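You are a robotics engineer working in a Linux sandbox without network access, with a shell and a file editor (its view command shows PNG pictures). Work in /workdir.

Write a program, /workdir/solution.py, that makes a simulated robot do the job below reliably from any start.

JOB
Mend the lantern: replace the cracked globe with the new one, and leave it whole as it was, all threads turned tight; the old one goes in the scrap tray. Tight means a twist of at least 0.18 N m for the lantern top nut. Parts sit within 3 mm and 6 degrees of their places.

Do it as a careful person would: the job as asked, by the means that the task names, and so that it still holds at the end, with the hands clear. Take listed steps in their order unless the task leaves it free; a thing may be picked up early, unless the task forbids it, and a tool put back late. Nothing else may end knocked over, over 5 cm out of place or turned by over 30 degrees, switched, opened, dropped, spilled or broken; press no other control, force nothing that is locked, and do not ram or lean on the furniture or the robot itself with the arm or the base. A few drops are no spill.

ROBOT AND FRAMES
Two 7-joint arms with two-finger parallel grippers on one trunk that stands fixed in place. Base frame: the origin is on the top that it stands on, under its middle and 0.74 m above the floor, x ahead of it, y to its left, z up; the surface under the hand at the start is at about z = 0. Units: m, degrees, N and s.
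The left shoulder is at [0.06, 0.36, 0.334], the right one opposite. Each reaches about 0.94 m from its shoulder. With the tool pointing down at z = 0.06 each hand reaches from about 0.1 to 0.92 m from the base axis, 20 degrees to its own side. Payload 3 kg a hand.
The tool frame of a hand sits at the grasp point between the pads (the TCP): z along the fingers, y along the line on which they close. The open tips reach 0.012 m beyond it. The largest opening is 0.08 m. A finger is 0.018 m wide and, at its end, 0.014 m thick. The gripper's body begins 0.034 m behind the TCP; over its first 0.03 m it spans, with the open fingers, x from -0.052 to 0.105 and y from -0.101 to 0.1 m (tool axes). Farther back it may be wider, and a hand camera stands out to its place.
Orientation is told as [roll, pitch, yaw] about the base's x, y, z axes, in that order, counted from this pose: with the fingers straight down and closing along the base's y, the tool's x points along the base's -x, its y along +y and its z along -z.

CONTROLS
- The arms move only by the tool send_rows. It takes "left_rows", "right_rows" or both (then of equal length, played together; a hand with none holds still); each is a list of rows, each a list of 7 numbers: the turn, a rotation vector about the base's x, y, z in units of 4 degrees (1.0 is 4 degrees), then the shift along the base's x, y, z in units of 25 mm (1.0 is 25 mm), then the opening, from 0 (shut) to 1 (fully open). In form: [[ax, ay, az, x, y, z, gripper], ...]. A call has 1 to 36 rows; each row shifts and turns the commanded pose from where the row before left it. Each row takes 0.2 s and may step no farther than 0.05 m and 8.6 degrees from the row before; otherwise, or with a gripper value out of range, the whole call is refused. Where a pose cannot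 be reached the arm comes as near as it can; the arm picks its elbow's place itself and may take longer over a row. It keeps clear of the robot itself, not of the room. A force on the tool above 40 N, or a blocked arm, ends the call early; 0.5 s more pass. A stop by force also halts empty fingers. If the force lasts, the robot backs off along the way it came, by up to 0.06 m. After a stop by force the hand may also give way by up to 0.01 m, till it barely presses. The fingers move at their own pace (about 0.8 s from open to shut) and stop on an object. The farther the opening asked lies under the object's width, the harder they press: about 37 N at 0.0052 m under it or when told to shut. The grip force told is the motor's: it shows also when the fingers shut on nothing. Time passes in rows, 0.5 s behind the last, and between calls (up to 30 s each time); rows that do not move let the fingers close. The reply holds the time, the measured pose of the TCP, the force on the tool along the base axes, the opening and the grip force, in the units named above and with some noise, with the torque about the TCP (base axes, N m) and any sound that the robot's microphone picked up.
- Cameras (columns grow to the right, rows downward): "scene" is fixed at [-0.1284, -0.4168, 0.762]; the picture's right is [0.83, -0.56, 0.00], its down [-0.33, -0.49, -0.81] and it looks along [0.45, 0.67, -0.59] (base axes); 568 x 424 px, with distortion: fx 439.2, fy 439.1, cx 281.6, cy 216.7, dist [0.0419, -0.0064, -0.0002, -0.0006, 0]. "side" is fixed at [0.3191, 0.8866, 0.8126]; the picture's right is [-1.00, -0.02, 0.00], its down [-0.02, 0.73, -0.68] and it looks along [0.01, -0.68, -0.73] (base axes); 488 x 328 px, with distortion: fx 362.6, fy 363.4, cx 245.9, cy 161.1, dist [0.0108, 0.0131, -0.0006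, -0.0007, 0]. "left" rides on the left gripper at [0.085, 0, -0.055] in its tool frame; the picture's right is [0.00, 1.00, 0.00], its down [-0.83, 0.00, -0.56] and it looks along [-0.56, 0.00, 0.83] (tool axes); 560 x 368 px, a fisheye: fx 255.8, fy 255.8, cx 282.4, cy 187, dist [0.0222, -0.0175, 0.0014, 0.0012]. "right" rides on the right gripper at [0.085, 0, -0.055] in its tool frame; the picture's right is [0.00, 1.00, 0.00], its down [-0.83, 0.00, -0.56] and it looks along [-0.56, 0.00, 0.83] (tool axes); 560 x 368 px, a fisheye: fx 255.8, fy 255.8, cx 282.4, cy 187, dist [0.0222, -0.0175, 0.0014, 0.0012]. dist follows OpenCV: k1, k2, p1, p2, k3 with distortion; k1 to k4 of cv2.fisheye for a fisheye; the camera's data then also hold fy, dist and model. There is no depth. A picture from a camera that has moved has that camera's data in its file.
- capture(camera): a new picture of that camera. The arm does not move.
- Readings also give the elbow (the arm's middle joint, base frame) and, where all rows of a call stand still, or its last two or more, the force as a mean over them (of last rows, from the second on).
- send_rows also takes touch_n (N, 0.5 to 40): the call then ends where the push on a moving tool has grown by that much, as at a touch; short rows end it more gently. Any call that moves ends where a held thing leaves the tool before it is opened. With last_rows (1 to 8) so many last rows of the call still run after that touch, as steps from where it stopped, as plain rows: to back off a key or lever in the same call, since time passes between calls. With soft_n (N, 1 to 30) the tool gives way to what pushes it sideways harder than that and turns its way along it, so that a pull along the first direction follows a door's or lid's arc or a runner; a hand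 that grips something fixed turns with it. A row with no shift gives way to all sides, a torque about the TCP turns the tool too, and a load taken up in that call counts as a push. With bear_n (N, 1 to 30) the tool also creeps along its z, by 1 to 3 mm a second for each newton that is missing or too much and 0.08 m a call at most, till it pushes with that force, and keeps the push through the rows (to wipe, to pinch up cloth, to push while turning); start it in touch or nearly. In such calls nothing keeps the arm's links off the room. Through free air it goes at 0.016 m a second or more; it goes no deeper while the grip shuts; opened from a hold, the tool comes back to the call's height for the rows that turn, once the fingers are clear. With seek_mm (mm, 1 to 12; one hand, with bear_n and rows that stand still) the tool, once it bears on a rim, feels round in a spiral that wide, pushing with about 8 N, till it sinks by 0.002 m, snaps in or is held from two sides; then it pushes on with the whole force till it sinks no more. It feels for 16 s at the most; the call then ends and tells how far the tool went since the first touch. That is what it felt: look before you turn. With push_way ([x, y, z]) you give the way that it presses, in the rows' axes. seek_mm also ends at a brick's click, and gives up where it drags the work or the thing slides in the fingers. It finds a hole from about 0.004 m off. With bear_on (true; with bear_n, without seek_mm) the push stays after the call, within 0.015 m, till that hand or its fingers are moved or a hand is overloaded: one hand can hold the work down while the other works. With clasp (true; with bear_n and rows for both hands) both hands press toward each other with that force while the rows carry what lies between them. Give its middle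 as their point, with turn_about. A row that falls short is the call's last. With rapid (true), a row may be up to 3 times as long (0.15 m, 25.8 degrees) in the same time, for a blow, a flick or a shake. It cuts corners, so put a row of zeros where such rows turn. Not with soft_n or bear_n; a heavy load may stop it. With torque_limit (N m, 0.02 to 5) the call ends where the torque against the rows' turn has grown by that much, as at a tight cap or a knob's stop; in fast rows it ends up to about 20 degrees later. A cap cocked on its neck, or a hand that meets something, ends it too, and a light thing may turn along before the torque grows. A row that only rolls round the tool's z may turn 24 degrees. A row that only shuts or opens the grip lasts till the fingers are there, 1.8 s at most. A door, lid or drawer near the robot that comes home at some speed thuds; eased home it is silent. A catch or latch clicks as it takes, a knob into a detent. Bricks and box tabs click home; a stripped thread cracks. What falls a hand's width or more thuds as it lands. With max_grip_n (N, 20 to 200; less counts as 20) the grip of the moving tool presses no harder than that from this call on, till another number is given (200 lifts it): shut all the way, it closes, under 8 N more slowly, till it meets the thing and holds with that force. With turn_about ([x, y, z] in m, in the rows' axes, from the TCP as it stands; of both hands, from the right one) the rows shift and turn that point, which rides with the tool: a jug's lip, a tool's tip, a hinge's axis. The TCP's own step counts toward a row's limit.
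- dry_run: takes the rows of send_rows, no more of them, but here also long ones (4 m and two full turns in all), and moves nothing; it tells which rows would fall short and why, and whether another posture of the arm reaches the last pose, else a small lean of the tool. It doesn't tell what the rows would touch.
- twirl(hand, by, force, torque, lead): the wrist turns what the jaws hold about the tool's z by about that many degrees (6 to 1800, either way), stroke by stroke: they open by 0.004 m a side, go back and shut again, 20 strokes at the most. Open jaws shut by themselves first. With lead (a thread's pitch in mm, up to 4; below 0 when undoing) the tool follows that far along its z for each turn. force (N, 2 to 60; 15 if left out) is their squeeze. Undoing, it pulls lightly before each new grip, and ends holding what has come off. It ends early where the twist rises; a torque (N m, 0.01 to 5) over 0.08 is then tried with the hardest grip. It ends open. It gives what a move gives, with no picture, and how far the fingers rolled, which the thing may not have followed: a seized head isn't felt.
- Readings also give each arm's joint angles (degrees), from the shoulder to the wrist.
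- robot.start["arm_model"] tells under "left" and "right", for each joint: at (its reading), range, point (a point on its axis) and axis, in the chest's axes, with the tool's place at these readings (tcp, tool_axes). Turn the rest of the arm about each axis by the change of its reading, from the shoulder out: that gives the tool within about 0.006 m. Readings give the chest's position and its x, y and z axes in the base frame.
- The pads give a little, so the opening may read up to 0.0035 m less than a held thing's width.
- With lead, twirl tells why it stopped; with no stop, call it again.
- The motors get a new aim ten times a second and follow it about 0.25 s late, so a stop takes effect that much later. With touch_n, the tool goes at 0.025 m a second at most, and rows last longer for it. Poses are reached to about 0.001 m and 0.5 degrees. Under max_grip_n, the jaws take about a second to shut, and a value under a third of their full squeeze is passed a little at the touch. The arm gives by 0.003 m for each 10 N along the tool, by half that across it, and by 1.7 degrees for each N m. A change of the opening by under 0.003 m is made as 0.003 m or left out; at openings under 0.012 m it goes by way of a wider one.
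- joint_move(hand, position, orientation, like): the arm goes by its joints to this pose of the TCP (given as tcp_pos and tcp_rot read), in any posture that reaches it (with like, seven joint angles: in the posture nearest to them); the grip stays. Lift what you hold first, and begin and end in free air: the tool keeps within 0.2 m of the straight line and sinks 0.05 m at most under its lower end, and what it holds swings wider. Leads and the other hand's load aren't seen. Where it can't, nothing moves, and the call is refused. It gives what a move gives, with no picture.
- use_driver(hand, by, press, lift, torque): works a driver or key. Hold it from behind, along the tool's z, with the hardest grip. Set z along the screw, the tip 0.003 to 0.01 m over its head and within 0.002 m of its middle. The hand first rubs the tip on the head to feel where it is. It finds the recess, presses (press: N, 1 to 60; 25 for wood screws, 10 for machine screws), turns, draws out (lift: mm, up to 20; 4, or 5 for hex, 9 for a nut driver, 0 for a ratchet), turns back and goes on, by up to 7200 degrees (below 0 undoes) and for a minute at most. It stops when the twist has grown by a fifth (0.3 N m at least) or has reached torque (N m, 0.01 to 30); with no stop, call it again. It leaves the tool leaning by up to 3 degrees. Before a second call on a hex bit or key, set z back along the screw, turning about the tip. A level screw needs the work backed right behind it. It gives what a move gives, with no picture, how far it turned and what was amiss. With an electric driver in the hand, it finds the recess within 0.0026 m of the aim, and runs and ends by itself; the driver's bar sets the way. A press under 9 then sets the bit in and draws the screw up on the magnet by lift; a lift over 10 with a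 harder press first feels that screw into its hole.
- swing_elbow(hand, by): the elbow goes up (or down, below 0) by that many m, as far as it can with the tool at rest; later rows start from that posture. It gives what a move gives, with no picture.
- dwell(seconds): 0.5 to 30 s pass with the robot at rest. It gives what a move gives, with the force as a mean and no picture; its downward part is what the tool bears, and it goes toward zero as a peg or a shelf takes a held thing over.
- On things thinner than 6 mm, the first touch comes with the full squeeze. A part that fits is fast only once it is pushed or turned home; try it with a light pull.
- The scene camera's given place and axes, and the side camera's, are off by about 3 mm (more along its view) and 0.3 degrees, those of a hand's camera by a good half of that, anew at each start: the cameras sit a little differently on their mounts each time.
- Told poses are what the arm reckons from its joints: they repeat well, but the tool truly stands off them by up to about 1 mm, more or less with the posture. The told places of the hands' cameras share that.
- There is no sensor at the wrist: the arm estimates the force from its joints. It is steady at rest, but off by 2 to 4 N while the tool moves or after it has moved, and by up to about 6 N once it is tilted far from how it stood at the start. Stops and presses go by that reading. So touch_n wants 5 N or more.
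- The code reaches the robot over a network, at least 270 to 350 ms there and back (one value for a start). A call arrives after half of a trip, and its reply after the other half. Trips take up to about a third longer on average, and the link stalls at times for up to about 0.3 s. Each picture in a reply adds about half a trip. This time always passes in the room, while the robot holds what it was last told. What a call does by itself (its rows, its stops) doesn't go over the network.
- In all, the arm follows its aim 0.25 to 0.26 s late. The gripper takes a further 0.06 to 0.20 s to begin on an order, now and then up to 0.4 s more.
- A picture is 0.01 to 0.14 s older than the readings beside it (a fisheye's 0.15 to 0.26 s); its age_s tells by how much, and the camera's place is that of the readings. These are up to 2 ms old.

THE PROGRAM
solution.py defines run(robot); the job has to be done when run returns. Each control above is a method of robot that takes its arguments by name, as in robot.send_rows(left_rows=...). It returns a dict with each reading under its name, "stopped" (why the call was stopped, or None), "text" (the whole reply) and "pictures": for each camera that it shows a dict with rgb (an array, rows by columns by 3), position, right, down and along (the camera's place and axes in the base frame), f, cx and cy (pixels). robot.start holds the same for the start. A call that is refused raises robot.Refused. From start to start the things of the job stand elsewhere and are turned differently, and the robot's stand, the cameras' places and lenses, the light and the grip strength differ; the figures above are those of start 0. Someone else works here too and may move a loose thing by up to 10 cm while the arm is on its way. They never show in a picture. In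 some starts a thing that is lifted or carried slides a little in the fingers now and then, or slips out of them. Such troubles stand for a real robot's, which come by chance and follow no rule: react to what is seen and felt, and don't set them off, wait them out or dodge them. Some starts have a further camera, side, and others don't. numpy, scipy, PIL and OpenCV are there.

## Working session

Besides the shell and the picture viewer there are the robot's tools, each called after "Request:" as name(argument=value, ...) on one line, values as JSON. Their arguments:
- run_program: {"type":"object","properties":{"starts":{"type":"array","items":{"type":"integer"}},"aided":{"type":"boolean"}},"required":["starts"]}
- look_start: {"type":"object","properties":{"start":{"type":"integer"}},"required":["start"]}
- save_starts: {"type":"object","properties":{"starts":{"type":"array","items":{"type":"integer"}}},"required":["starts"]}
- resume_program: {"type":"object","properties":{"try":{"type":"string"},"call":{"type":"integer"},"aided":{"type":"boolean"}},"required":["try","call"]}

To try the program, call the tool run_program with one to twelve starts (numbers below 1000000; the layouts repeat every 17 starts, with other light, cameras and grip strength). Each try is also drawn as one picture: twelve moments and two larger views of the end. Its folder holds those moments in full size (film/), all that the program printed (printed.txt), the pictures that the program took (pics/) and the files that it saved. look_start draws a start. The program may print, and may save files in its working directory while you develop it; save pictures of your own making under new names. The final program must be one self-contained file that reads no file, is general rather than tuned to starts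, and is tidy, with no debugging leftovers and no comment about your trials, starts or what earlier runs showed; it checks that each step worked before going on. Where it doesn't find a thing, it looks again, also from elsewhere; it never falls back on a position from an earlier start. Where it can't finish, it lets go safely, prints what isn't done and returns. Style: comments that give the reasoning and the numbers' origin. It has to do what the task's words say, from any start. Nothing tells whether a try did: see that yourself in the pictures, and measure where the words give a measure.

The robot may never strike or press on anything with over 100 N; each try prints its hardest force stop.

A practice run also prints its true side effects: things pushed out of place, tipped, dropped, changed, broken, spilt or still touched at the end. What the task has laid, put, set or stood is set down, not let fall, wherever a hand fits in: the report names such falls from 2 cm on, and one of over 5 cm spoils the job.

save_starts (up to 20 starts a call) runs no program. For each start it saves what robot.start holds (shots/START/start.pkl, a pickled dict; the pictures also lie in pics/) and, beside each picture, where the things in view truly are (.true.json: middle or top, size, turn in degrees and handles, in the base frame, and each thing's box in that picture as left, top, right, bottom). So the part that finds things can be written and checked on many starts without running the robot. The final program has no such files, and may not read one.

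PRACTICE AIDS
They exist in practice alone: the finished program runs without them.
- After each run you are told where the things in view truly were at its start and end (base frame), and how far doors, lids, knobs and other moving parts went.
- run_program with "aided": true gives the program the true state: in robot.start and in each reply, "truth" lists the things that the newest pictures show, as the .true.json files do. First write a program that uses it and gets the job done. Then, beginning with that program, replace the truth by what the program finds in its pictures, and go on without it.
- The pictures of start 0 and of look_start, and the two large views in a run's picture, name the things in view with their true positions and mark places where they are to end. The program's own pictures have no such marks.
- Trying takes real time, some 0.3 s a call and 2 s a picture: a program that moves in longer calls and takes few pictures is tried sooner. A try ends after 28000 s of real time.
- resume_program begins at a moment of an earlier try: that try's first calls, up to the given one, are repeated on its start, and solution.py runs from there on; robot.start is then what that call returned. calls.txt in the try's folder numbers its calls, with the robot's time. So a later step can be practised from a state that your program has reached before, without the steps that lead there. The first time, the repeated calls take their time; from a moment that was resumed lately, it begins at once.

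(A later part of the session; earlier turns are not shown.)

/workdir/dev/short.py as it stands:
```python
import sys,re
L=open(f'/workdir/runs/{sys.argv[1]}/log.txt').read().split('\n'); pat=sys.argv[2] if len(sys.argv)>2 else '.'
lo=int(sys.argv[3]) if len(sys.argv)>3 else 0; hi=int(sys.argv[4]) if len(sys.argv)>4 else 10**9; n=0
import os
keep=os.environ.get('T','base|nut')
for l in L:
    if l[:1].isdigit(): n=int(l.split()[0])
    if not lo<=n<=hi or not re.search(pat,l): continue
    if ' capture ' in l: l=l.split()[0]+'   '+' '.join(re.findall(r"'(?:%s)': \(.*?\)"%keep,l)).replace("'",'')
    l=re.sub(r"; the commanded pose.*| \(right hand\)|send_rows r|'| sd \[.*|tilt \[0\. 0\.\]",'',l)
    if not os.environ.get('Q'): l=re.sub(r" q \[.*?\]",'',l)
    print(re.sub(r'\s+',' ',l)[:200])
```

Request:
run_program(starts=[0,3,5,14], aided=true)

```text
start 0: the program ran to its end; ended at 795 s after 597 calls; force stops 30, the hardest at 88 N; side effects: none; picture: runs/020_start0/film.png
truly, at the start (base frame, m): gas lantern base middle [0.329, 0.187, 0.099], turned -11.0 degrees; new globe middle [0.209, 0.178, 0.035], turned -62.0 degrees; lantern hood middle [0.329, 0.187, 0.174], turned -11.0 degrees; lantern top nut middle [0.329, 0.187, 0.193], turned -11.0 degrees; cracked globe middle [0.329, 0.187, 0.112], turned -11.0 degrees; scrap tray top [0.27, -0.06, 0.004], turned -90.0 degrees; leaflet middle [0.567, 0.426, 0.133], turned -78.0 degrees
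truly, at the end (base frame, m): gas lantern base middle [0.329, 0.187, 0.099], turned -11.0 degrees; new globe middle [0.209, 0.178, 0.035], turned -62.0 degrees; vent ring middle [0.41, 0.046, 0.011], turned -86.0 degrees; lantern hood middle [0.51, -0.074, 0.013], turned -41.0 degrees; lantern top nut middle [0.491, 0.067, 0.007], turned -99.0 degrees; cracked globe middle [0.268, -0.06, 0.039], turned -79.0 degrees; scrap tray top [0.27, -0.06, 0.004], turned -90.0 degrees; scrap tray middle [0.27, -0.06, 0.015], turned -90.0 degrees; leaflet middle [0.567, 0.426, 0.133], turned -78.0 degrees
): the force on the tool passed its limit at 54 N (the readings are from after the stop); the commanded pose is now the measured one.
Trying again: the hand was stopped: stopped in row 3 (right hand): the force on the tool passed its limit at 85 N (the readings are from after the stop); the commanded pose is now the measured one.
Trying again: the hand was stopped: stopped in row 3 (right hand): the force on the tool passed its limit at 76 N (the readings are from after the stop); the commanded pose is now the measured one.
Trying again: the hand was stopped: stopped in row 3 (right hand): the force on the tool passed its limit at 73 N (the readings are from after the stop); the commanded pose is now the measured one.
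Trying again: the hand was stopped: stopped in row 3 (right hand): the force on the tool passed its limit at 58 N (the readings are from after the stop); the commanded pose is now the measured one.
Trying again: the hand was stopped: stopped in row 3 (right hand): the force on the tool passed its limit at 49 N (the readings are from after the stop); the commanded pose is now the measured one.
Trying again: the hand was stopped: stopped in row 3 (right hand): the force on the tool passed its limit at 79 N (the readings are from after the stop); the commanded pose is now the measured one.
Trying again: the hand was stopped: stopped in row 3 (right hand): the force on the tool passed its limit at 50 N (the readings are from after the stop); the commanded pose is now the measured one.
Trying again: the hand was stopped: stopped in row 3 (right hand): the force on the tool passed its limit at 58 N (the readings are from after the stop); the commanded pose is now the measured one.
Trying again: the hand was stopped: stopped in row 3 (right hand): the force on the tool passed its limit at 70 N (the readings are from after the stop); the commanded pose is now the measured one.
Trying again: the hand was stopped: stopped in row 3 (right hand): the force on the tool passed its limit at 52 N (the readings are from after the stop); the commanded pose is now the measured one.
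Trying again: the hand was stopped: stopped in row 3 (right hand): the force on the tool passed its limit at 88 N (the readings are from after the stop); the commanded pose is now the measured one.
Not done, as too much went wrong: the new globe is not on the lantern; the ring is not on the lantern; the hood is not on the lantern; the nut is not on the lantern; the nut is not tight.

start 3: the program ran to its end; ended at 1916 s after 1240 calls; force stops 1, the hardest at 40 N; side effects: none; picture: runs/020_start3/film.png
truly, at the start (base frame, m): gas lantern base middle [0.378, 0.156, 0.099], turned -60.0 degrees; new globe middle [0.213, 0.275, 0.035], turned -71.0 degrees; lantern hood middle [0.378, 0.156, 0.174], turned -60.0 degrees; lantern top nut middle [0.378, 0.156, 0.193], turned -60.0 degrees; cracked globe middle [0.378, 0.156, 0.112], turned -60.0 degrees; scrap tray top [0.27, -0.06, 0.004], turned -90.0 degrees; leaflet middle [0.595, 0.45, 0.133], turned -95.0 degrees
truly, at the end (base frame, m): gas lantern base middle [0.39, 0.157, 0.099], turned -64.0 degrees; new globe middle [0.391, 0.157, 0.112], turned -5.0 degrees; lantern hood middle [0.391, 0.157, 0.174], turned -59.0 degrees; lantern top nut middle [0.39, 0.157, 0.193], turned -33.0 degrees; cracked globe middle [0.273, -0.06, 0.039], turned -121.0 degrees; scrap tray top [0.27, -0.06, 0.004], turned -90.0 degrees; scrap tray middle [0.27, -0.06, 0.015], turned -90.0 degrees; leaflet middle [0.595, 0.45, 0.133], turned -95.0 degrees
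Trying again: the new globe sits askew.
Trying again: the fingers missed the ring.
Trying again: the ring is not where it was.
The nut is tight; its twist read 0.40 N m.
Trying again: the nut does not run down to its seat.
Trying again: the hand was stopped: stopped in row 4 (right hand): the force on the tool passed its limit at 40 N (the readings are from after the stop); the commanded pose is now the measured one.
The nut is tight; its twist read 0.51 N m.
Done: the lantern is whole with the new globe, and the old globe is in the tray.

start 5: the program ran to its end; ended at 1591 s after 861 calls; force stops 0; side effects: none; picture: runs/020_start5/film.png
truly, at the start (base frame, m): gas lantern base middle [0.548, 0.17, 0.099], turned 25.0 degrees; new globe middle [0.406, 0.009, 0.035], turned 64.0 degrees; lantern hood middle [0.548, 0.17, 0.174], turned 25.0 degrees; lantern top nut middle [0.548, 0.17, 0.193], turned 25.0 degrees; cracked globe middle [0.548, 0.17, 0.112], turned 25.0 degrees; scrap tray top [0.38, 0.31, 0.004], turned 90.0 degrees; scrap tray middle [0.38, 0.31, 0.015], turned 90.0 degrees
truly, at the end (base frame, m): gas lantern base middle [0.562, 0.186, 0.099], turned 27.0 degrees; new globe middle [0.561, 0.187, 0.112], turned 71.0 degrees; vent ring middle [0.523, 0.047, 0.011], turned -33.0 degrees; lantern hood middle [0.522, -0.153, 0.013], turned -36.0 degrees; lantern top nut middle [0.581, -0.034, 0.007], turned 123.0 degrees; cracked globe middle [0.377, 0.3, 0.039], turned 156.0 degrees; scrap tray top [0.38, 0.31, 0.004], turned 90.0 degrees; scrap tray middle [0.38, 0.31, 0.015], turned 90.0 degrees
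22 (right hand): the force on the tool changed by as much as was asked; the commanded pose now lies on the row's line, as far along as the tool got.
Trying again: the hand was stopped: stopped in row 23 (right hand): the force on the tool changed by as much as was asked; the commanded pose now lies on the row's line, as far along as the tool got.
Trying again: the hand was stopped: stopped in row 22 (right hand): the force on the tool changed by as much as was asked; the commanded pose now lies on the row's line, as far along as the tool got.
Trying again: the hand was stopped: stopped in row 22 (right hand): the force on the tool changed by as much as was asked; the commanded pose now lies on the row's line, as far along as the tool got.
Trying again: the hand was stopped: stopped in row 23 (right hand): the force on the tool changed by as much as was asked; the commanded pose now lies on the row's line, as far along as the tool got.
Trying again: the hand was stopped: stopped in row 23 (right hand): the force on the tool changed by as much as was asked; the commanded pose now lies on the row's line, as far along as the tool got.
Trying again: the hand was stopped: stopped in row 23 (right hand): the force on the tool changed by as much as was asked; the commanded pose now lies on the row's line, as far along as the tool got.
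Trying again: the hand was stopped: stopped in row 22 (right hand): the force on the tool changed by as much as was asked; the commanded pose now lies on the row's line, as far along as the tool got.
Trying again: the hand was stopped: stopped in row 23 (right hand): the force on the tool changed by as much as was asked; the commanded pose now lies on the row's line, as far along as the tool got.
Trying again: the hand was stopped: stopped in row 22 (right hand): the force on the tool changed by as much as was asked; the commanded pose now lies on the row's line, as far along as the tool got.
Trying again: the hand was stopped: stopped in row 23 (right hand): the force on the tool changed by as much as was asked; the commanded pose now lies on the row's line, as far along as the tool got.
Trying again: the hand was stopped: stopped in row 23 (right hand): the force on the tool changed by as much as was asked; the commanded pose now lies on the row's line, as far along as the tool got.
Not done, as too much went wrong: the ring is not on the lantern; the hood is not on the lantern; the nut is not on the lantern; the nut is not tight.

start 14: the program ran to its end; ended at 1522 s after 946 calls; force stops 0; side effects: none; picture: runs/020_start14/film.png
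truly, at the start (base frame, m): gas lantern base middle [0.236, 0.13, 0.099], turned -114.0 degrees; new globe middle [0.267, 0.216, 0.035], turned -122.0 degrees; vent ring middle [0.236, 0.13, 0.152], turned -114.0 degrees; lantern hood middle [0.236, 0.13, 0.174], turned -114.0 degrees; lantern top nut middle [0.236, 0.13, 0.193], turned -114.0 degrees; cracked globe middle [0.236, 0.13, 0.112], turned -114.0 degrees; scrap tray top [0.22, -0.21, 0.004], turned -90.0 degrees; leaflet middle [0.516, 0.277, 0.133], turned -98.0 degrees
truly, at the end (base frame, m): gas lantern base middle [0.239, 0.146, 0.099], turned -116.0 degrees; new globe middle [0.239, 0.147, 0.112], turned -134.0 degrees; vent ring middle [0.238, 0.146, 0.151], turned -121.0 degrees; lantern hood middle [0.238, 0.146, 0.174], turned -114.0 degrees; lantern top nut middle [0.239, 0.146, 0.193], turned 28.0 degrees; cracked globe middle [0.222, -0.213, 0.039], turned -130.0 degrees; scrap tray top [0.22, -0.21, 0.004], turned -90.0 degrees; potted parsley middle [0.579, -0.528, 0.121], turned -69.0 degrees
Trying again: the ring is not where it was.
The nut is tight; its twist read 0.35 N m.
Trying again: the right hand finds no clear way to [ 0.22 -0.21  0.17].
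Trying again: the hand cannot get round the lantern.
Trying again: the right hand finds no clear way to [ 0.22 -0.21  0.17].
Trying again: the hand cannot get round the lantern.
Trying again: the right hand finds no clear way to [ 0.22 -0.21  0.17].
Trying again: the hand cannot get round the lantern.
Trying again: the right hand finds no clear way to [ 0.22 -0.21  0.17].
Trying again: the hand cannot get round the lantern.
Trying again: the right hand finds no clear way to [ 0.22 -0.21  0.17].
Trying again: the hand cannot get round the lantern.
Trying again: the right hand finds no clear way to [ 0.22 -0.21  0.17].
Trying again: the hand cannot get round the lantern.
Trying again: the right hand finds no clear way to [ 0.22 -0.21  0.17].
Trying again: the hand cannot get round the lantern.
Trying again: the right hand finds no clear way to [ 0.22 -0.21  0.17].
Trying again: the hand cannot get round the lantern.
Not done, as too much went wrong: the last check is missing.
```

```bash
cd /workdir && grep -n "STEP" runs/020_start0/log.txt | cut -c1-150 | head -16; n=$(grep -m1 "passed its limit" runs/020_start0/log.txt | cut -d' ' -f1); echo first stop at call $n; Q=1 T='new|base' python3 dev/short.py 020_start0 . $((n-14)) $((n+8))
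```

```text
1:STEP survey left held None stack [] trouble None {}
57:STEP calibrate right held None stack ['old globe', 'ring', 'hood', 'nut'] trouble None {'base': [326.4, 187.4, 1.3], 'old globe': [326.4, 187.4, 78
98:STEP take_nut_off right held None stack ['old globe', 'ring', 'hood', 'nut'] trouble None {'base': [328.3, 185.5, 0.4], 'old globe': [328.3, 185.5,
312:STEP put_aside right held nut stack ['old globe', 'ring', 'hood'] trouble None {'base': [329.2, 185.3, 0.5], 'old globe': [329.2, 185.3, 77.5], 'r
330:STEP pick right held None stack ['old globe', 'ring', 'hood'] trouble None {'base': [329.2, 185.3, 0.5], 'old globe': [329.2, 185.3, 77.5], 'ring'
346:STEP put_aside right held hood stack ['old globe', 'ring'] trouble None {'base': [329.3, 185.0, 0.0], 'old globe': [329.3, 185.0, 77.0], 'ring': [
361:STEP pick right held None stack ['old globe', 'ring'] trouble None {'base': [329.3, 185.0, 0.0], 'old globe': [329.3, 185.0, 77.0], 'ring': [329.3
378:STEP put_aside right held ring stack ['old globe'] trouble None {'base': [329.4, 184.7, -0.4], 'old globe': [329.4, 184.7, 76.6], 'tray': [267.5, 
393:STEP pick right held None stack ['old globe'] trouble None {'base': [329.4, 184.7, -0.4], 'old globe': [329.4, 184.7, 76.6], 'tray': [267.5, -61.3
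408:STEP scrap right held old globe stack [] trouble None {'base': [328.9, 184.9, 0.6], 'tray': [267.5, -61.3, 0.0], 'new globe': [207.0, 175.4, 6.1],
423:STEP pick right held None stack [] trouble None {'base': [328.9, 184.9, 0.6], 'tray': [267.5, -61.3, 0.0], 'new globe': [207.0, 175.4, 6.1], 'nut'
430:STEP back_off right held None stack [] trouble Unfinished('the hand was stopped: stopped in row 3 (right hand): the force on the tool passed its l
434:STEP pick right held None stack [] trouble None {'base': [328.9, 184.9, 0.6], 'tray': [267.5, -61.3, 0.0], 'new globe': [207.0, 175.4, 6.1], 'nut'
441:STEP back_off right held None stack [] trouble Unfinished('the hand was stopped: stopped in row 3 (right hand): the force on the tool passed its l
445:STEP pick right held None stack [] trouble None {'base': [328.9, 184.9, 0.6], 'tray': [267.5, -61.3, 0.0], 'new globe': [207.0, 175.4, 6.1], 'nut'
452:STEP back_off right held None stack [] trouble Unfinished('the hand was stopped: stopped in row 3 (right hand): the force on the tool passed its l
first stop at call 330
316 t525.2 9 [0.2679, -0.0609, 0.2777] [-0.2, 45.1, 130.1] F [-0.2, 3.6, -1.4] Mz -0.16 w 0.0556 18.9 q [55, -14, 18, 144, -34, 78, -43] 
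317 dry every row is in reach
318 t527.4 5 [0.2681, -0.0602, 0.1125] [0.0, 45.1, 130.3] F [-1.0, 2.6, -1.2] Mz 0.02 w 0.0556 18.2 q [53, 10, 18, 146, -48, 62, -22] 
319 base: (329, 186, 99, -10, 0) new: (209, 178, 35, -62, 0)
 fit [OLD_GLOBE] dof 3 share 0.74 184 at [268.73 -61.38 54.68] d [ 1.15 -0.08 0.26] tilt [-0.06 0.08]
320 t529.0 1 [0.267, -0.0595, 0.1125] [0.0, 45.1, 130.2] F [-1.1, 2.7, -1.4] Mz -0.01 w 0.0556 18.5 q [53, 10, 18, 146, -47, 62, -22] 
321 t535.3 28 {touch_n: 6} [0.2673, -0.06, 0.0626] [0.0, 45.1, 130.2] F [1.1, 3.5, -0.4] Mz -0.25 w 0.0556 17.5 q [56, 19, 13, 144, -52, 58, -16] stopped in row 27: the force on the tool changed by as
LOWER old globe 0.8 in_hand [-40.04 0.28 41.74]
322 t536.7 1 [0.2673, -0.0599, 0.0626] [0.0, 45.1, 130.2] F [1.1, 3.6, 0.2] Mz -0.23 w 0.0796 0.1 q [56, 19, 13, 144, -52, 58, -16] 
323 t538.6 5 [0.2669, -0.0598, 0.1133] [0.0, 45.0, 130.2] F [-0.5, 1.6, -1.4] Mz -0.09 w 0.0796 0.3 q [56, 10, 15, 146, -47, 62, -23] 
324 base: (329, 186, 99, -10, 0) new: (209, 178, 35, -62, 0)
 fit [OLD_GLOBE] dof 3 share 0.88 169 at [268.18 -61.16 4.22] d [0.25 0.02 0.22] tilt [-0.06 0.08]
STEP pick right held None stack [] trouble None {base: [328.9, 184.9, 0.6], tray: [267.5, -61.3, 0.0], new globe: [207.0, 175.4, 6.1], nut: [490.3, 66.0, 0.1], hood: [509.6, -74.9, 0.6], ring: [410.1,
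325 dry every row is in reach
326 t541.1 3 [0.2671, -0.0605, 0.1893] [0.0, 45.0, 130.3] F [-0.3, 2.8, -1.6] Mz -0.12 w 0.0796 0.2 q [55, -3, 16, 147, -40, 68, -32] 
327 dry every row is in reach
328 t544.5 11 [0.2068, 0.1765, 0.1891] [-0.1, 44.9, 44.6] F [0.5, 3.1, 0.2] Mz 0.12 w 0.0796 0.1 q [57, 38, 14, 87, 10, 97, 24] 
329 dry every row is in reach
330 t546.3 3 [0.2072, 0.1758, 0.145] [-0.1, 44.8, 44.8] F [-1.9, 2.4, 0.2] Mz 0.02 w 0.0796 0.0 q [59, 41, 12, 88, 10, 93, 23] stopped in row 3: the force on the tool passed its limit at 74 N (the rea
STEP back_off right held None stack [] trouble Unfinished(the hand was stopped: stopped in row 3: the force on the tool passed its limit at 74 N (the readings are from after the stop)
331 t547.4 1 [0.2072, 0.1759, 0.1452] [0.0, 44.8, 44.8] F [-1.7, 2.6, -0.7] Mz 0.06 w 0.0796 0.1 q [59, 41, 12, 88, 10, 93, 23] 
332 t548.4 1 [0.2072, 0.1759, 0.1452] [0.0, 44.8, 44.8] F [-1.7, 2.5, -0.7] Mz 0.04 w 0.0796 0.0 q [59, 41, 12, 88, 10, 93, 23] 
333 t549.9 3 [0.2074, 0.1758, 0.1755] [0.1, 44.8, 44.9] F [0.4, 3.5, -2.8] Mz 0.15 w 0.0796 0.0 q [58, 38, 13, 88, 11, 96, 24] 
STEP pick right held None stack [] trouble None {base: [328.9, 184.9, 0.6], tray: [267.5, -61.3, 0.0], new globe: [207.0, 175.4, 6.1], nut: [490.3, 66.0, 0.1], hood: [509.6, -74.9, 0.6], ring: [410.1,
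334 dry every row is in reach
335 t551.4 1 [0.2069, 0.1754, 0.2002] [0.1, 44.8, 44.9] F [-0.7, 2.4, -2.2] Mz 0.03 w 0.0796 0.1 q [58, 36, 13, 87, 11, 98, 24] 
336 dry every row is in reach
337 t552.8 1 [0.2069, 0.1754, 0.2] [0.1, 44.9, 44.9] F [-0.9, 2.4, -1.9] Mz 0.08 w 0.0796 0.0 q [58, 36, 13, 87, 11, 98, 24] 
338 dry every row is in reach
```

View /workdir/runs/020_start0/film.png

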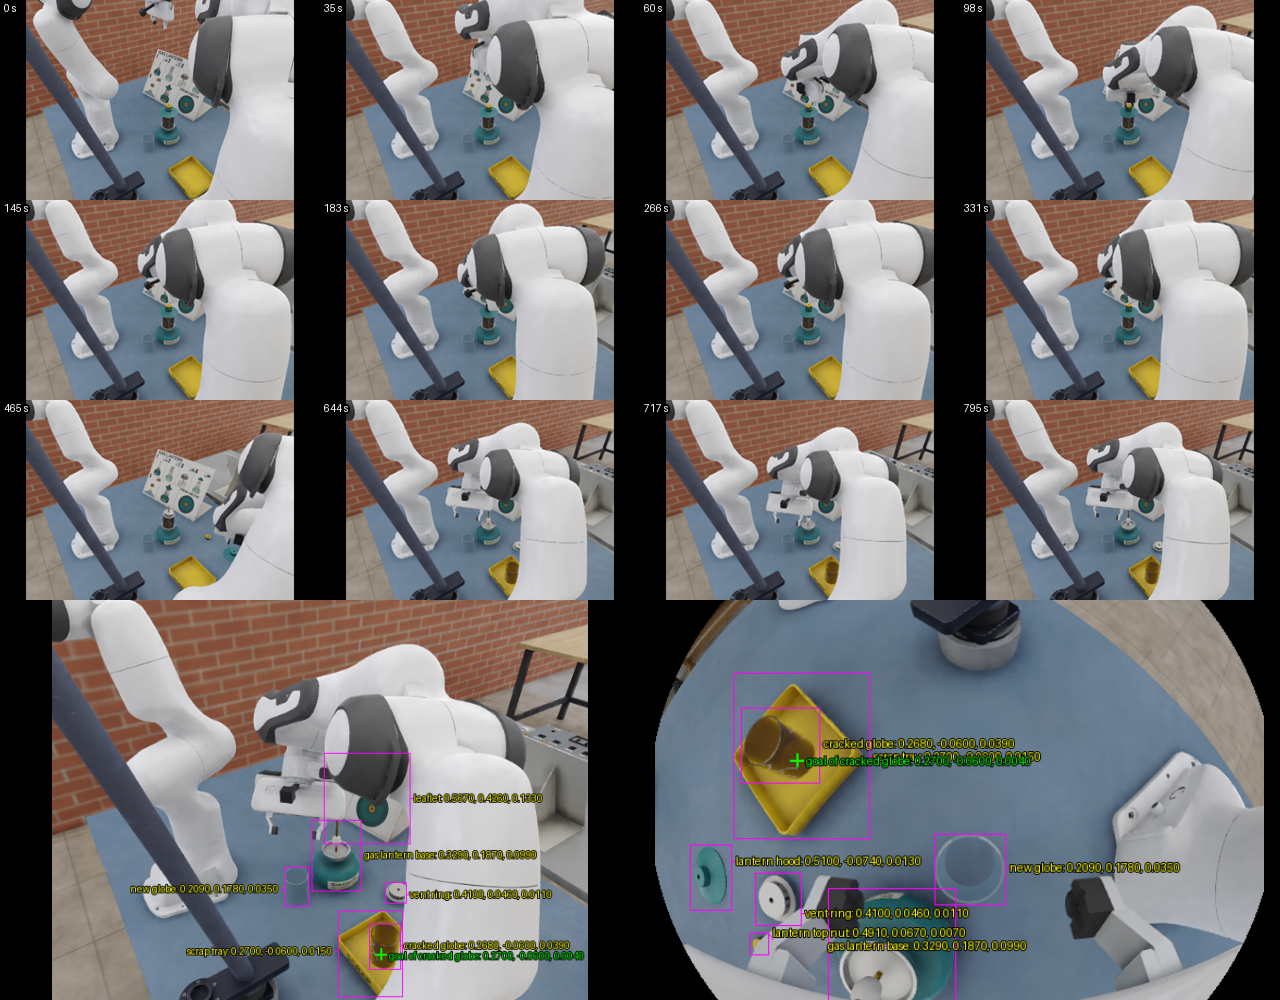

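```bash
cd /workdir && for s in 5 3 14; do echo "=== $s"; grep -E "^(STEP|LOWER|NUT)" runs/020_start$s/log.txt | sed -E "s/\{'base.*//; s/ stack \[/ [/; s/trouble None//" | cut -c1-170 | head -$([ $s = 5 ] && echo 40 || echo 100); done
```

```text
=== 5
STEP survey left held None []  {}
STEP calibrate right held None ['old globe', 'ring', 'hood', 'nut']  
STEP take_nut_off right held None ['old globe', 'ring', 'hood', 'nut']  
NUT 0.39 true -0.5 yaw nut 25 hood 25 base 25 [0.548, 0.17]
NUT 0.94 true 0.5 yaw nut -62 hood 29 base 29 [0.551, 0.17]
NUT 1.67 true 1.5 yaw nut -153 hood 30 base 30 [0.552, 0.17]
NUT 2.30 true 2.5 yaw nut 119 hood 31 base 31 [0.552, 0.17]
NUT 3.34 true 2.5 yaw nut 29 hood 32 base 32 [0.554, 0.17]
NUT 3.85 true 3.5 yaw nut -61 hood 33 base 33 [0.555, 0.17]
NUT 4.23 true 4.5 yaw nut -151 hood 34 base 34 [0.556, 0.17]
NUT 4.97 true 5.5 yaw nut 119 hood 35 base 35 [0.557, 0.17]
NUT 5.78 true 5.5 yaw nut 29 hood 36 base 36 [0.558, 0.17]
NUT 5.52 true 5.5 yaw nut -61 hood 37 base 37 [0.56, 0.17]
NUT 5.44 true 5.5 yaw nut -151 hood 38 base 38 [0.56, 0.17]
NUT 7.19 true 5.5 yaw nut -151 hood 38 base 38 [0.56, 0.17]
STEP back_off right held None ['old globe', 'ring', 'hood', 'nut'] trouble Unfinished('the nut does not come off') 
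STEP take_nut_off right held None ['old globe', 'ring', 'hood', 'nut']  
NUT 5.87 true 5.5 yaw nut 164 hood -170 base -169 [0.561, 0.173]
NUT 6.27 true 5.5 yaw nut 6 hood 30 base 34 [0.561, 0.176]
NUT 6.20 true 5.5 yaw nut -173 hood -153 base -146 [0.562, 0.18]
NUT 6.33 true 5.5 yaw nut -173 hood -153 base -146 [0.562, 0.18]
STEP back_off right held None ['old globe', 'ring', 'hood', 'nut'] trouble Unfinished('the nut does not come off') 
STEP take_nut_off right held None ['old globe', 'ring', 'hood', 'nut']  
NUT 6.13 true 5.5 yaw nut 143 hood 159 base 171 [0.561, 0.178]
NUT 6.30 true 5.5 yaw nut 1 hood 13 base 29 [0.561, 0.18]
NUT 5.73 true 5.5 yaw nut -101 hood -91 base -73 [0.561, 0.181]
NUT 6.73 true 5.5 yaw nut -101 hood -91 base -73 [0.561, 0.181]
STEP back_off right held None ['old globe', 'ring', 'hood', 'nut'] trouble Unfinished('the nut does not come off') 
STEP take_nut_off right held None ['old globe', 'ring', 'hood', 'nut']  
NUT 5.75 true 5.5 yaw nut 149 hood 154 base 177 [0.56, 0.182]
NUT 6.57 true 5.5 yaw nut 0 hood 2 base 28 [0.56, 0.183]
NUT 5.66 true 5.5 yaw nut -104 hood -104 base -76 [0.559, 0.184]
NUT 6.73 true 5.5 yaw nut -104 hood -104 base -76 [0.559, 0.184]
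STEP back_off right held None ['old globe', 'ring', 'hood', 'nut'] trouble Unfinished('the nut does not come off') 
STEP take_nut_off right held None ['old globe', 'ring', 'hood', 'nut']  
NUT 5.81 true 5.5 yaw nut 173 hood 170 base -160 [0.559, 0.183]
NUT 6.32 true 5.5 yaw nut 23 hood 16 base 50 [0.561, 0.185]
NUT 5.95 true 5.5 yaw nut -136 hood -145 base -108 [0.561, 0.186]
NUT 6.83 true 5.5 yaw nut -136 hood -145 base -108 [0.561, 0.186]
STEP put_aside right held nut ['old globe', 'ring', 'hood']  
=== 3
STEP survey left held None []  {}
STEP calibrate right held None ['old globe', 'ring', 'hood', 'nut']  
STEP take_nut_off right held None ['old globe', 'ring', 'hood', 'nut']  
NUT 0.16 true -0.5 yaw nut -60 hood -60 base -60 [0.378, 0.156]
NUT 0.80 true 0.5 yaw nut -160 hood -59 base -59 [0.379, 0.157]
NUT 1.35 true 1.5 yaw nut 110 hood -59 base -58 [0.379, 0.157]
NUT 2.15 true 2.5 yaw nut 22 hood -58 base -58 [0.379, 0.157]
NUT 2.87 true 2.5 yaw nut -68 hood -58 base -58 [0.379, 0.157]
NUT 3.64 true 3.5 yaw nut -158 hood -58 base -58 [0.38, 0.157]
NUT 4.24 true 4.5 yaw nut 110 hood -58 base -58 [0.38, 0.157]
NUT 5.05 true 5.5 yaw nut 22 hood -58 base -58 [0.38, 0.157]
NUT 5.82 true 5.5 yaw nut -70 hood -58 base -58 [0.38, 0.157]
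NUT 5.91 true 5.5 yaw nut -160 hood -58 base -57 [0.38, 0.157]
NUT 6.00 true 5.5 yaw nut 109 hood -58 base -57 [0.38, 0.157]
NUT 6.15 true 5.5 yaw nut 109 hood -58 base -57 [0.38, 0.157]
STEP put_aside right held nut ['old globe', 'ring', 'hood']  
LOWER nut -0.1 in_hand [-2.16  0.54 13.75]
STEP pick right held None ['old globe', 'ring', 'hood']  
STEP put_aside right held hood ['old globe', 'ring']  
LOWER hood 0.4 in_hand [ 0.06  1.24 25.24]
STEP pick right held None ['old globe', 'ring']  
STEP put_aside right held ring ['old globe']  
LOWER ring 0.6 in_hand [-1.6   1.74 23.81]
STEP pick right held None ['old globe']  
STEP scrap right held old globe []  
LOWER old globe 1.2 in_hand [-40.66   0.58  41.61]
STEP pick right held None []  
STEP seat right held new globe []  
LOWER new globe 1.0 in_hand [-40.45   0.07  40.44]
STEP back_off right held None ['new globe'] trouble Unfinished('the new globe sits askew') 
STEP pick right held None ['new globe']  
STEP seat right held new globe []  
LOWER new globe 5.3 in_hand [-39.51   0.02  43.59]
LOWER new globe 6.9 in_hand [-39.51   0.02  43.59]
LOWER new globe 7.6 in_hand [-39.51   0.02  43.59]
LOWER new globe 7.7 in_hand [-39.51   0.02  43.59]
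LOWER new globe 7.9 in_hand [-39.51   0.02  43.59]
LOWER new globe 7.8 in_hand [-39.51   0.02  43.59]
LOWER new globe 5.2 in_hand [-39.51   0.02  43.59]
LOWER new globe 2.0 in_hand [-39.51   0.02  43.59]
STEP pick right held None ['new globe']  
STEP back_off right held None ['new globe'] trouble Unfinished('the fingers missed the ring') 
STEP pick right held None ['new globe']  
STEP back_off right held None ['new globe'] trouble Unfinished('the ring is not where it was') 
STEP search right held None ['new globe']  
STEP pick right held None ['new globe']  
STEP seat right held ring ['new globe']  
LOWER ring 0.1 in_hand [ 0.16  0.85 24.56]
STEP pick right held None ['new globe', 'ring']  
STEP seat right held hood ['new globe', 'ring']  
LOWER hood 0.2 in_hand [-0.98  1.77 25.83]
STEP pick right held None ['new globe', 'ring', 'hood']  
STEP seat right held nut ['new globe', 'ring', 'hood']  
LOWER nut 0.6 in_hand [-0.31  0.81 13.59]
STEP tighten right held None ['new globe', 'ring', 'hood', 'nut']  
NUT 6.32 true 5.5 yaw nut -120 hood -52 base -57 [0.381, 0.157]
NUT 5.19 true 5.5 yaw nut -31 hood -52 base -58 [0.381, 0.157]
NUT 4.43 true 4.5 yaw nut 59 hood -53 base -58 [0.381, 0.157]
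NUT 3.49 true 3.5 yaw nut 148 hood -53 base -58 [0.382, 0.157]
NUT 2.64 true 2.5 yaw nut -121 hood -53 base -58 [0.382, 0.157]
NUT 1.99 true 2.5 yaw nut -32 hood -53 base -58 [0.382, 0.157]
NUT 1.04 true 1.5 yaw nut 67 hood -53 base -58 [0.383, 0.157]
NUT 0.26 true 0.5 yaw nut 154 hood -53 base -59 [0.383, 0.157]
NUT -0.52 true -0.5 yaw nut -107 hood -54 base -59 [0.384, 0.157]
NUT 1.31 true -0.5 yaw nut -138 hood -55 base -60 [0.385, 0.157]
STEP back_off right held None ['new globe', 'ring', 'hood', 'nut'] trouble Unfinished('the nut does not run down to its seat') 
STEP take_nut_off right held None ['new globe', 'ring', 'hood', 'nut']  
NUT -0.28 true -0.5 yaw nut -138 hood -55 base -60 [0.385, 0.157]
STEP back_off right held None ['new globe', 'ring', 'hood', 'nut'] trouble Unfinished('the hand was stopped: stopped in row 4 (right hand): the force on the tool passed i
STEP take_nut_off right held None ['new globe', 'ring', 'hood', 'nut']  
NUT -0.43 true -0.5 yaw nut -124 hood -55 base -60 [0.385, 0.157]
NUT 1.18 true 0.5 yaw nut 129 hood -55 base -60 [0.385, 0.157]
NUT 1.66 true 1.5 yaw nut 39 hood -54 base -60 [0.385, 0.157]
NUT 2.20 true 2.5 yaw nut -51 hood -54 base -59 [0.385, 0.157]
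NUT 2.92 true 2.5 yaw nut -142 hood -54 base -59 [0.385, 0.157]
NUT 3.30 true 3.5 yaw nut 129 hood -54 base -59 [0.385, 0.156]
NUT 3.85 true 4.5 yaw nut 37 hood -54 base -59 [0.385, 0.156]
NUT 4.48 true 5.5 yaw nut -51 hood -54 base -59 [0.385, 0.156]
NUT 4.91 true 5.5 yaw nut -143 hood -54 base -59 [0.385, 0.156]
NUT 5.17 true 5.5 yaw nut 129 hood -54 base -59 [0.385, 0.156]
NUT 5.31 true 5.5 yaw nut 38 hood -54 base -59 [0.385, 0.156]
NUT 5.94 true 5.5 yaw nut -50 hood -54 base -59 [0.385, 0.156]
NUT 5.91 true 5.5 yaw nut -141 hood -54 base -59 [0.385, 0.156]
NUT 7.03 true 5.5 yaw nut -141 hood -54 base -59 [0.385, 0.156]
STEP seat right held nut ['new globe', 'ring', 'hood']  
LOWER nut -0.2 in_hand [-2.33  0.86 13.34]
STEP tighten right held None ['new globe', 'ring', 'hood', 'nut']  
NUT 5.92 true 5.5 yaw nut -13 hood -54 base -59 [0.385, 0.156]
NUT 5.22 true 5.5 yaw nut 78 hood -54 base -59 [0.385, 0.156]
NUT 4.57 true 4.5 yaw nut 169 hood -54 base -59 [0.386, 0.156]
NUT 4.03 true 3.5 yaw nut -104 hood -54 base -59 [0.386, 0.156]
NUT 3.31 true 2.5 yaw nut -12 hood -54 base -59 [0.386, 0.156]
NUT 2.30 true 2.5 yaw nut 77 hood -54 base -59 [0.386, 0.156]
NUT 1.44 true 1.5 yaw nut 168 hood -54 base -59 [0.386, 0.156]
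NUT 0.71 true 0.5 yaw nut -100 hood -54 base -60 [0.387, 0.157]
NUT 0.04 true -0.5 yaw nut -3 hood -55 base -60 [0.388, 0.157]
NUT 0.95 true -0.5 yaw nut -33 hood -59 base -64 [0.39, 0.157]
STEP inspect right held None ['new globe', 'ring', 'hood', 'nut']  
STEP None right held None ['new globe', 'ring', 'hood', 'nut']  
=== 14
STEP survey left held None []  {}
STEP calibrate right held None ['old globe', 'ring', 'hood', 'nut']  
STEP take_nut_off right held None ['old globe', 'ring', 'hood', 'nut']  
NUT 0.21 true -0.5 yaw nut -114 hood -114 base -114 [0.236, 0.13]
NUT 0.81 true 0.5 yaw nut 141 hood -111 base -111 [0.238, 0.132]
NUT 1.57 true 1.5 yaw nut 50 hood -110 base -110 [0.238, 0.132]
NUT 2.38 true 2.5 yaw nut -39 hood -110 base -110 [0.239, 0.133]
NUT 3.12 true 2.5 yaw nut -130 hood -109 base -109 [0.24, 0.134]
NUT 4.34 true 3.5 yaw nut 142 hood -106 base -108 [0.241, 0.134]
NUT 4.15 true 4.5 yaw nut 49 hood -105 base -107 [0.242, 0.134]
NUT 5.04 true 5.5 yaw nut -40 hood -104 base -106 [0.243, 0.135]
NUT 6.13 true 5.5 yaw nut -146 hood -105 base -105 [0.244, 0.135]
NUT 5.82 true 5.5 yaw nut 122 hood -104 base -104 [0.245, 0.135]
NUT 6.12 true 5.5 yaw nut 34 hood -103 base -103 [0.246, 0.136]
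NUT 6.15 true 5.5 yaw nut 34 hood -103 base -103 [0.246, 0.136]
STEP put_aside right held nut ['old globe', 'ring', 'hood']  
LOWER nut 0.9 in_hand [ 0.46  0.98 14.08]
STEP pick right held None ['old globe', 'ring', 'hood']  
STEP put_aside right held hood ['old globe', 'ring']  
LOWER hood 1.1 in_hand [-0.35 -0.65 24.32]
STEP pick right held None ['old globe', 'ring']  
STEP put_aside right held ring ['old globe']  
LOWER ring 2.1 in_hand [ 2.23 -1.15 22.09]
STEP pick right held None ['old globe']  
STEP scrap right held old globe []  
LOWER old globe 1.0 in_hand [-41.26   0.3   40.32]
STEP pick right held None []  
STEP seat right held new globe []  
LOWER new globe 1.0 in_hand [-40.9   -0.66  40.58]
STEP pick right held None ['new globe']  
STEP back_off right held None ['new globe'] trouble Unfinished('the ring is not where it was') 
STEP search right held None ['new globe']  
STEP pick right held None ['new globe']  
STEP seat right held ring ['new globe']  
LOWER ring 53.1 in_hand [ 1.28 -0.89 24.86]
LOWER ring 52.7 in_hand [ 1.28 -0.89 24.86]
LOWER ring 54.9 in_hand [ 1.28 -0.89 24.86]
LOWER ring 54.9 in_hand [ 1.28 -0.89 24.86]
LOWER ring 54.2 in_hand [ 1.28 -0.89 24.86]
LOWER ring -0.5 in_hand [ 1.28 -0.89 24.86]
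STEP pick right held None ['new globe', 'ring']  
STEP seat right held hood ['new globe', 'ring']  
LOWER hood 0.2 in_hand [ 1.65 -1.08 24.74]
STEP pick right held None ['new globe', 'ring', 'hood']  
STEP seat right held nut ['new globe', 'ring', 'hood']  
LOWER nut 2.8 in_hand [-0.28 -1.46 14.02]
LOWER nut 0.6 in_hand [-0.28 -1.46 14.02]
STEP tighten right held None ['new globe', 'ring', 'hood', 'nut']  
NUT 7.22 true 5.5 yaw nut 51 hood -104 base -103 [0.246, 0.136]
NUT 5.86 true 5.5 yaw nut 142 hood -106 base -105 [0.245, 0.137]
NUT 5.81 true 4.5 yaw nut -128 hood -107 base -106 [0.245, 0.138]
NUT 4.70 true 3.5 yaw nut -38 hood -107 base -107 [0.244, 0.139]
NUT 4.07 true 2.5 yaw nut 52 hood -108 base -108 [0.244, 0.14]
NUT 3.24 true 2.5 yaw nut 143 hood -109 base -109 [0.243, 0.141]
NUT 2.30 true 1.5 yaw nut -128 hood -109 base -110 [0.243, 0.142]
NUT 1.55 true 0.5 yaw nut -37 hood -110 base -111 [0.242, 0.143]
NUT 0.66 true -0.5 yaw nut 56 hood -111 base -112 [0.242, 0.146]
NUT 0.68 true -0.5 yaw nut 28 hood -114 base -116 [0.239, 0.146]
STEP inspect right held None ['new globe', 'ring', 'hood', 'nut']  
STEP back_off right held None ['new globe', 'ring', 'hood', 'nut'] trouble NoWay('the right hand finds no clear way to [ 0.22 -0.21  0.17]') 
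STEP change_arms right held None ['new globe', 'ring', 'hood', 'nut']  
STEP calibrate left held None ['new globe', 'ring', 'hood', 'nut']  
STEP back_off left held None ['new globe', 'ring', 'hood', 'nut'] trouble NoWay('the hand cannot get round the lantern') 
STEP change_arms left held None ['new globe', 'ring', 'hood', 'nut']  
STEP inspect right held None ['new globe', 'ring', 'hood', 'nut']  
STEP back_off right held None ['new globe', 'ring', 'hood', 'nut'] trouble NoWay('the right hand finds no clear way to [ 0.22 -0.21  0.17]') 
STEP change_arms right held None ['new globe', 'ring', 'hood', 'nut']  
STEP calibrate left held None ['new globe', 'ring', 'hood', 'nut']  
STEP back_off left held None ['new globe', 'ring', 'hood', 'nut'] trouble NoWay('the hand cannot get round the lantern') 
STEP change_arms left held None ['new globe', 'ring', 'hood', 'nut']  
STEP inspect right held None ['new globe', 'ring', 'hood', 'nut']  
STEP back_off right held None ['new globe', 'ring', 'hood', 'nut'] trouble NoWay('the right hand finds no clear way to [ 0.22 -0.21  0.17]') 
STEP change_arms right held None ['new globe', 'ring', 'hood', 'nut']  
STEP calibrate left held None ['new globe', 'ring', 'hood', 'nut']  
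STEP back_off left held None ['new globe', 'ring', 'hood', 'nut'] trouble NoWay('the hand cannot get round the lantern') 
STEP change_arms left held None ['new globe', 'ring', 'hood', 'nut']  
STEP inspect right held None ['new globe', 'ring', 'hood', 'nut']  
STEP back_off right held None ['new globe', 'ring', 'hood', 'nut'] trouble NoWay('the right hand finds no clear way to [ 0.22 -0.21  0.17]') 
STEP change_arms right held None ['new globe', 'ring', 'hood', 'nut']  
STEP calibrate left held None ['new globe', 'ring', 'hood', 'nut']  
STEP back_off left held None ['new globe', 'ring', 'hood', 'nut'] trouble NoWay('the hand cannot get round the lantern') 
STEP change_arms left held None ['new globe', 'ring', 'hood', 'nut']  
STEP inspect right held None ['new globe', 'ring', 'hood', 'nut']  
STEP back_off right held None ['new globe', 'ring', 'hood', 'nut'] trouble NoWay('the right hand finds no clear way to [ 0.22 -0.21  0.17]') 
STEP change_arms right held None ['new globe', 'ring', 'hood', 'nut']  
STEP calibrate left held None ['new globe', 'ring', 'hood', 'nut']  
STEP back_off left held None ['new globe', 'ring', 'hood', 'nut'] trouble NoWay('the hand cannot get round the lantern') 
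STEP change_arms left held None ['new globe', 'ring', 'hood', 'nut']  
STEP inspect right held None ['new globe', 'ring', 'hood', 'nut']  
STEP back_off right held None ['new globe', 'ring', 'hood', 'nut'] trouble NoWay('the right hand finds no clear way to [ 0.22 -0.21  0.17]') 
STEP change_arms right held None ['new globe', 'ring', 'hood', 'nut']  
STEP calibrate left held None ['new globe', 'ring', 'hood', 'nut']  
STEP back_off left held None ['new globe', 'ring', 'hood', 'nut'] trouble NoWay('the hand cannot get round the lantern') 
STEP change_arms left held None ['new globe', 'ring', 'hood', 'nut']  
STEP inspect right held None ['new globe', 'ring', 'hood', 'nut']  
STEP back_off right held None ['new globe', 'ring', 'hood', 'nut'] trouble NoWay('the right hand finds no clear way to [ 0.22 -0.21  0.17]') 
STEP change_arms right held None ['new globe', 'ring', 'hood', 'nut']  
STEP calibrate left held None ['new globe', 'ring', 'hood', 'nut']  
STEP back_off left held None ['new globe', 'ring', 'hood', 'nut'] trouble NoWay('the hand cannot get round the lantern') 
STEP change_arms left held None ['new globe', 'ring', 'hood', 'nut']  
```

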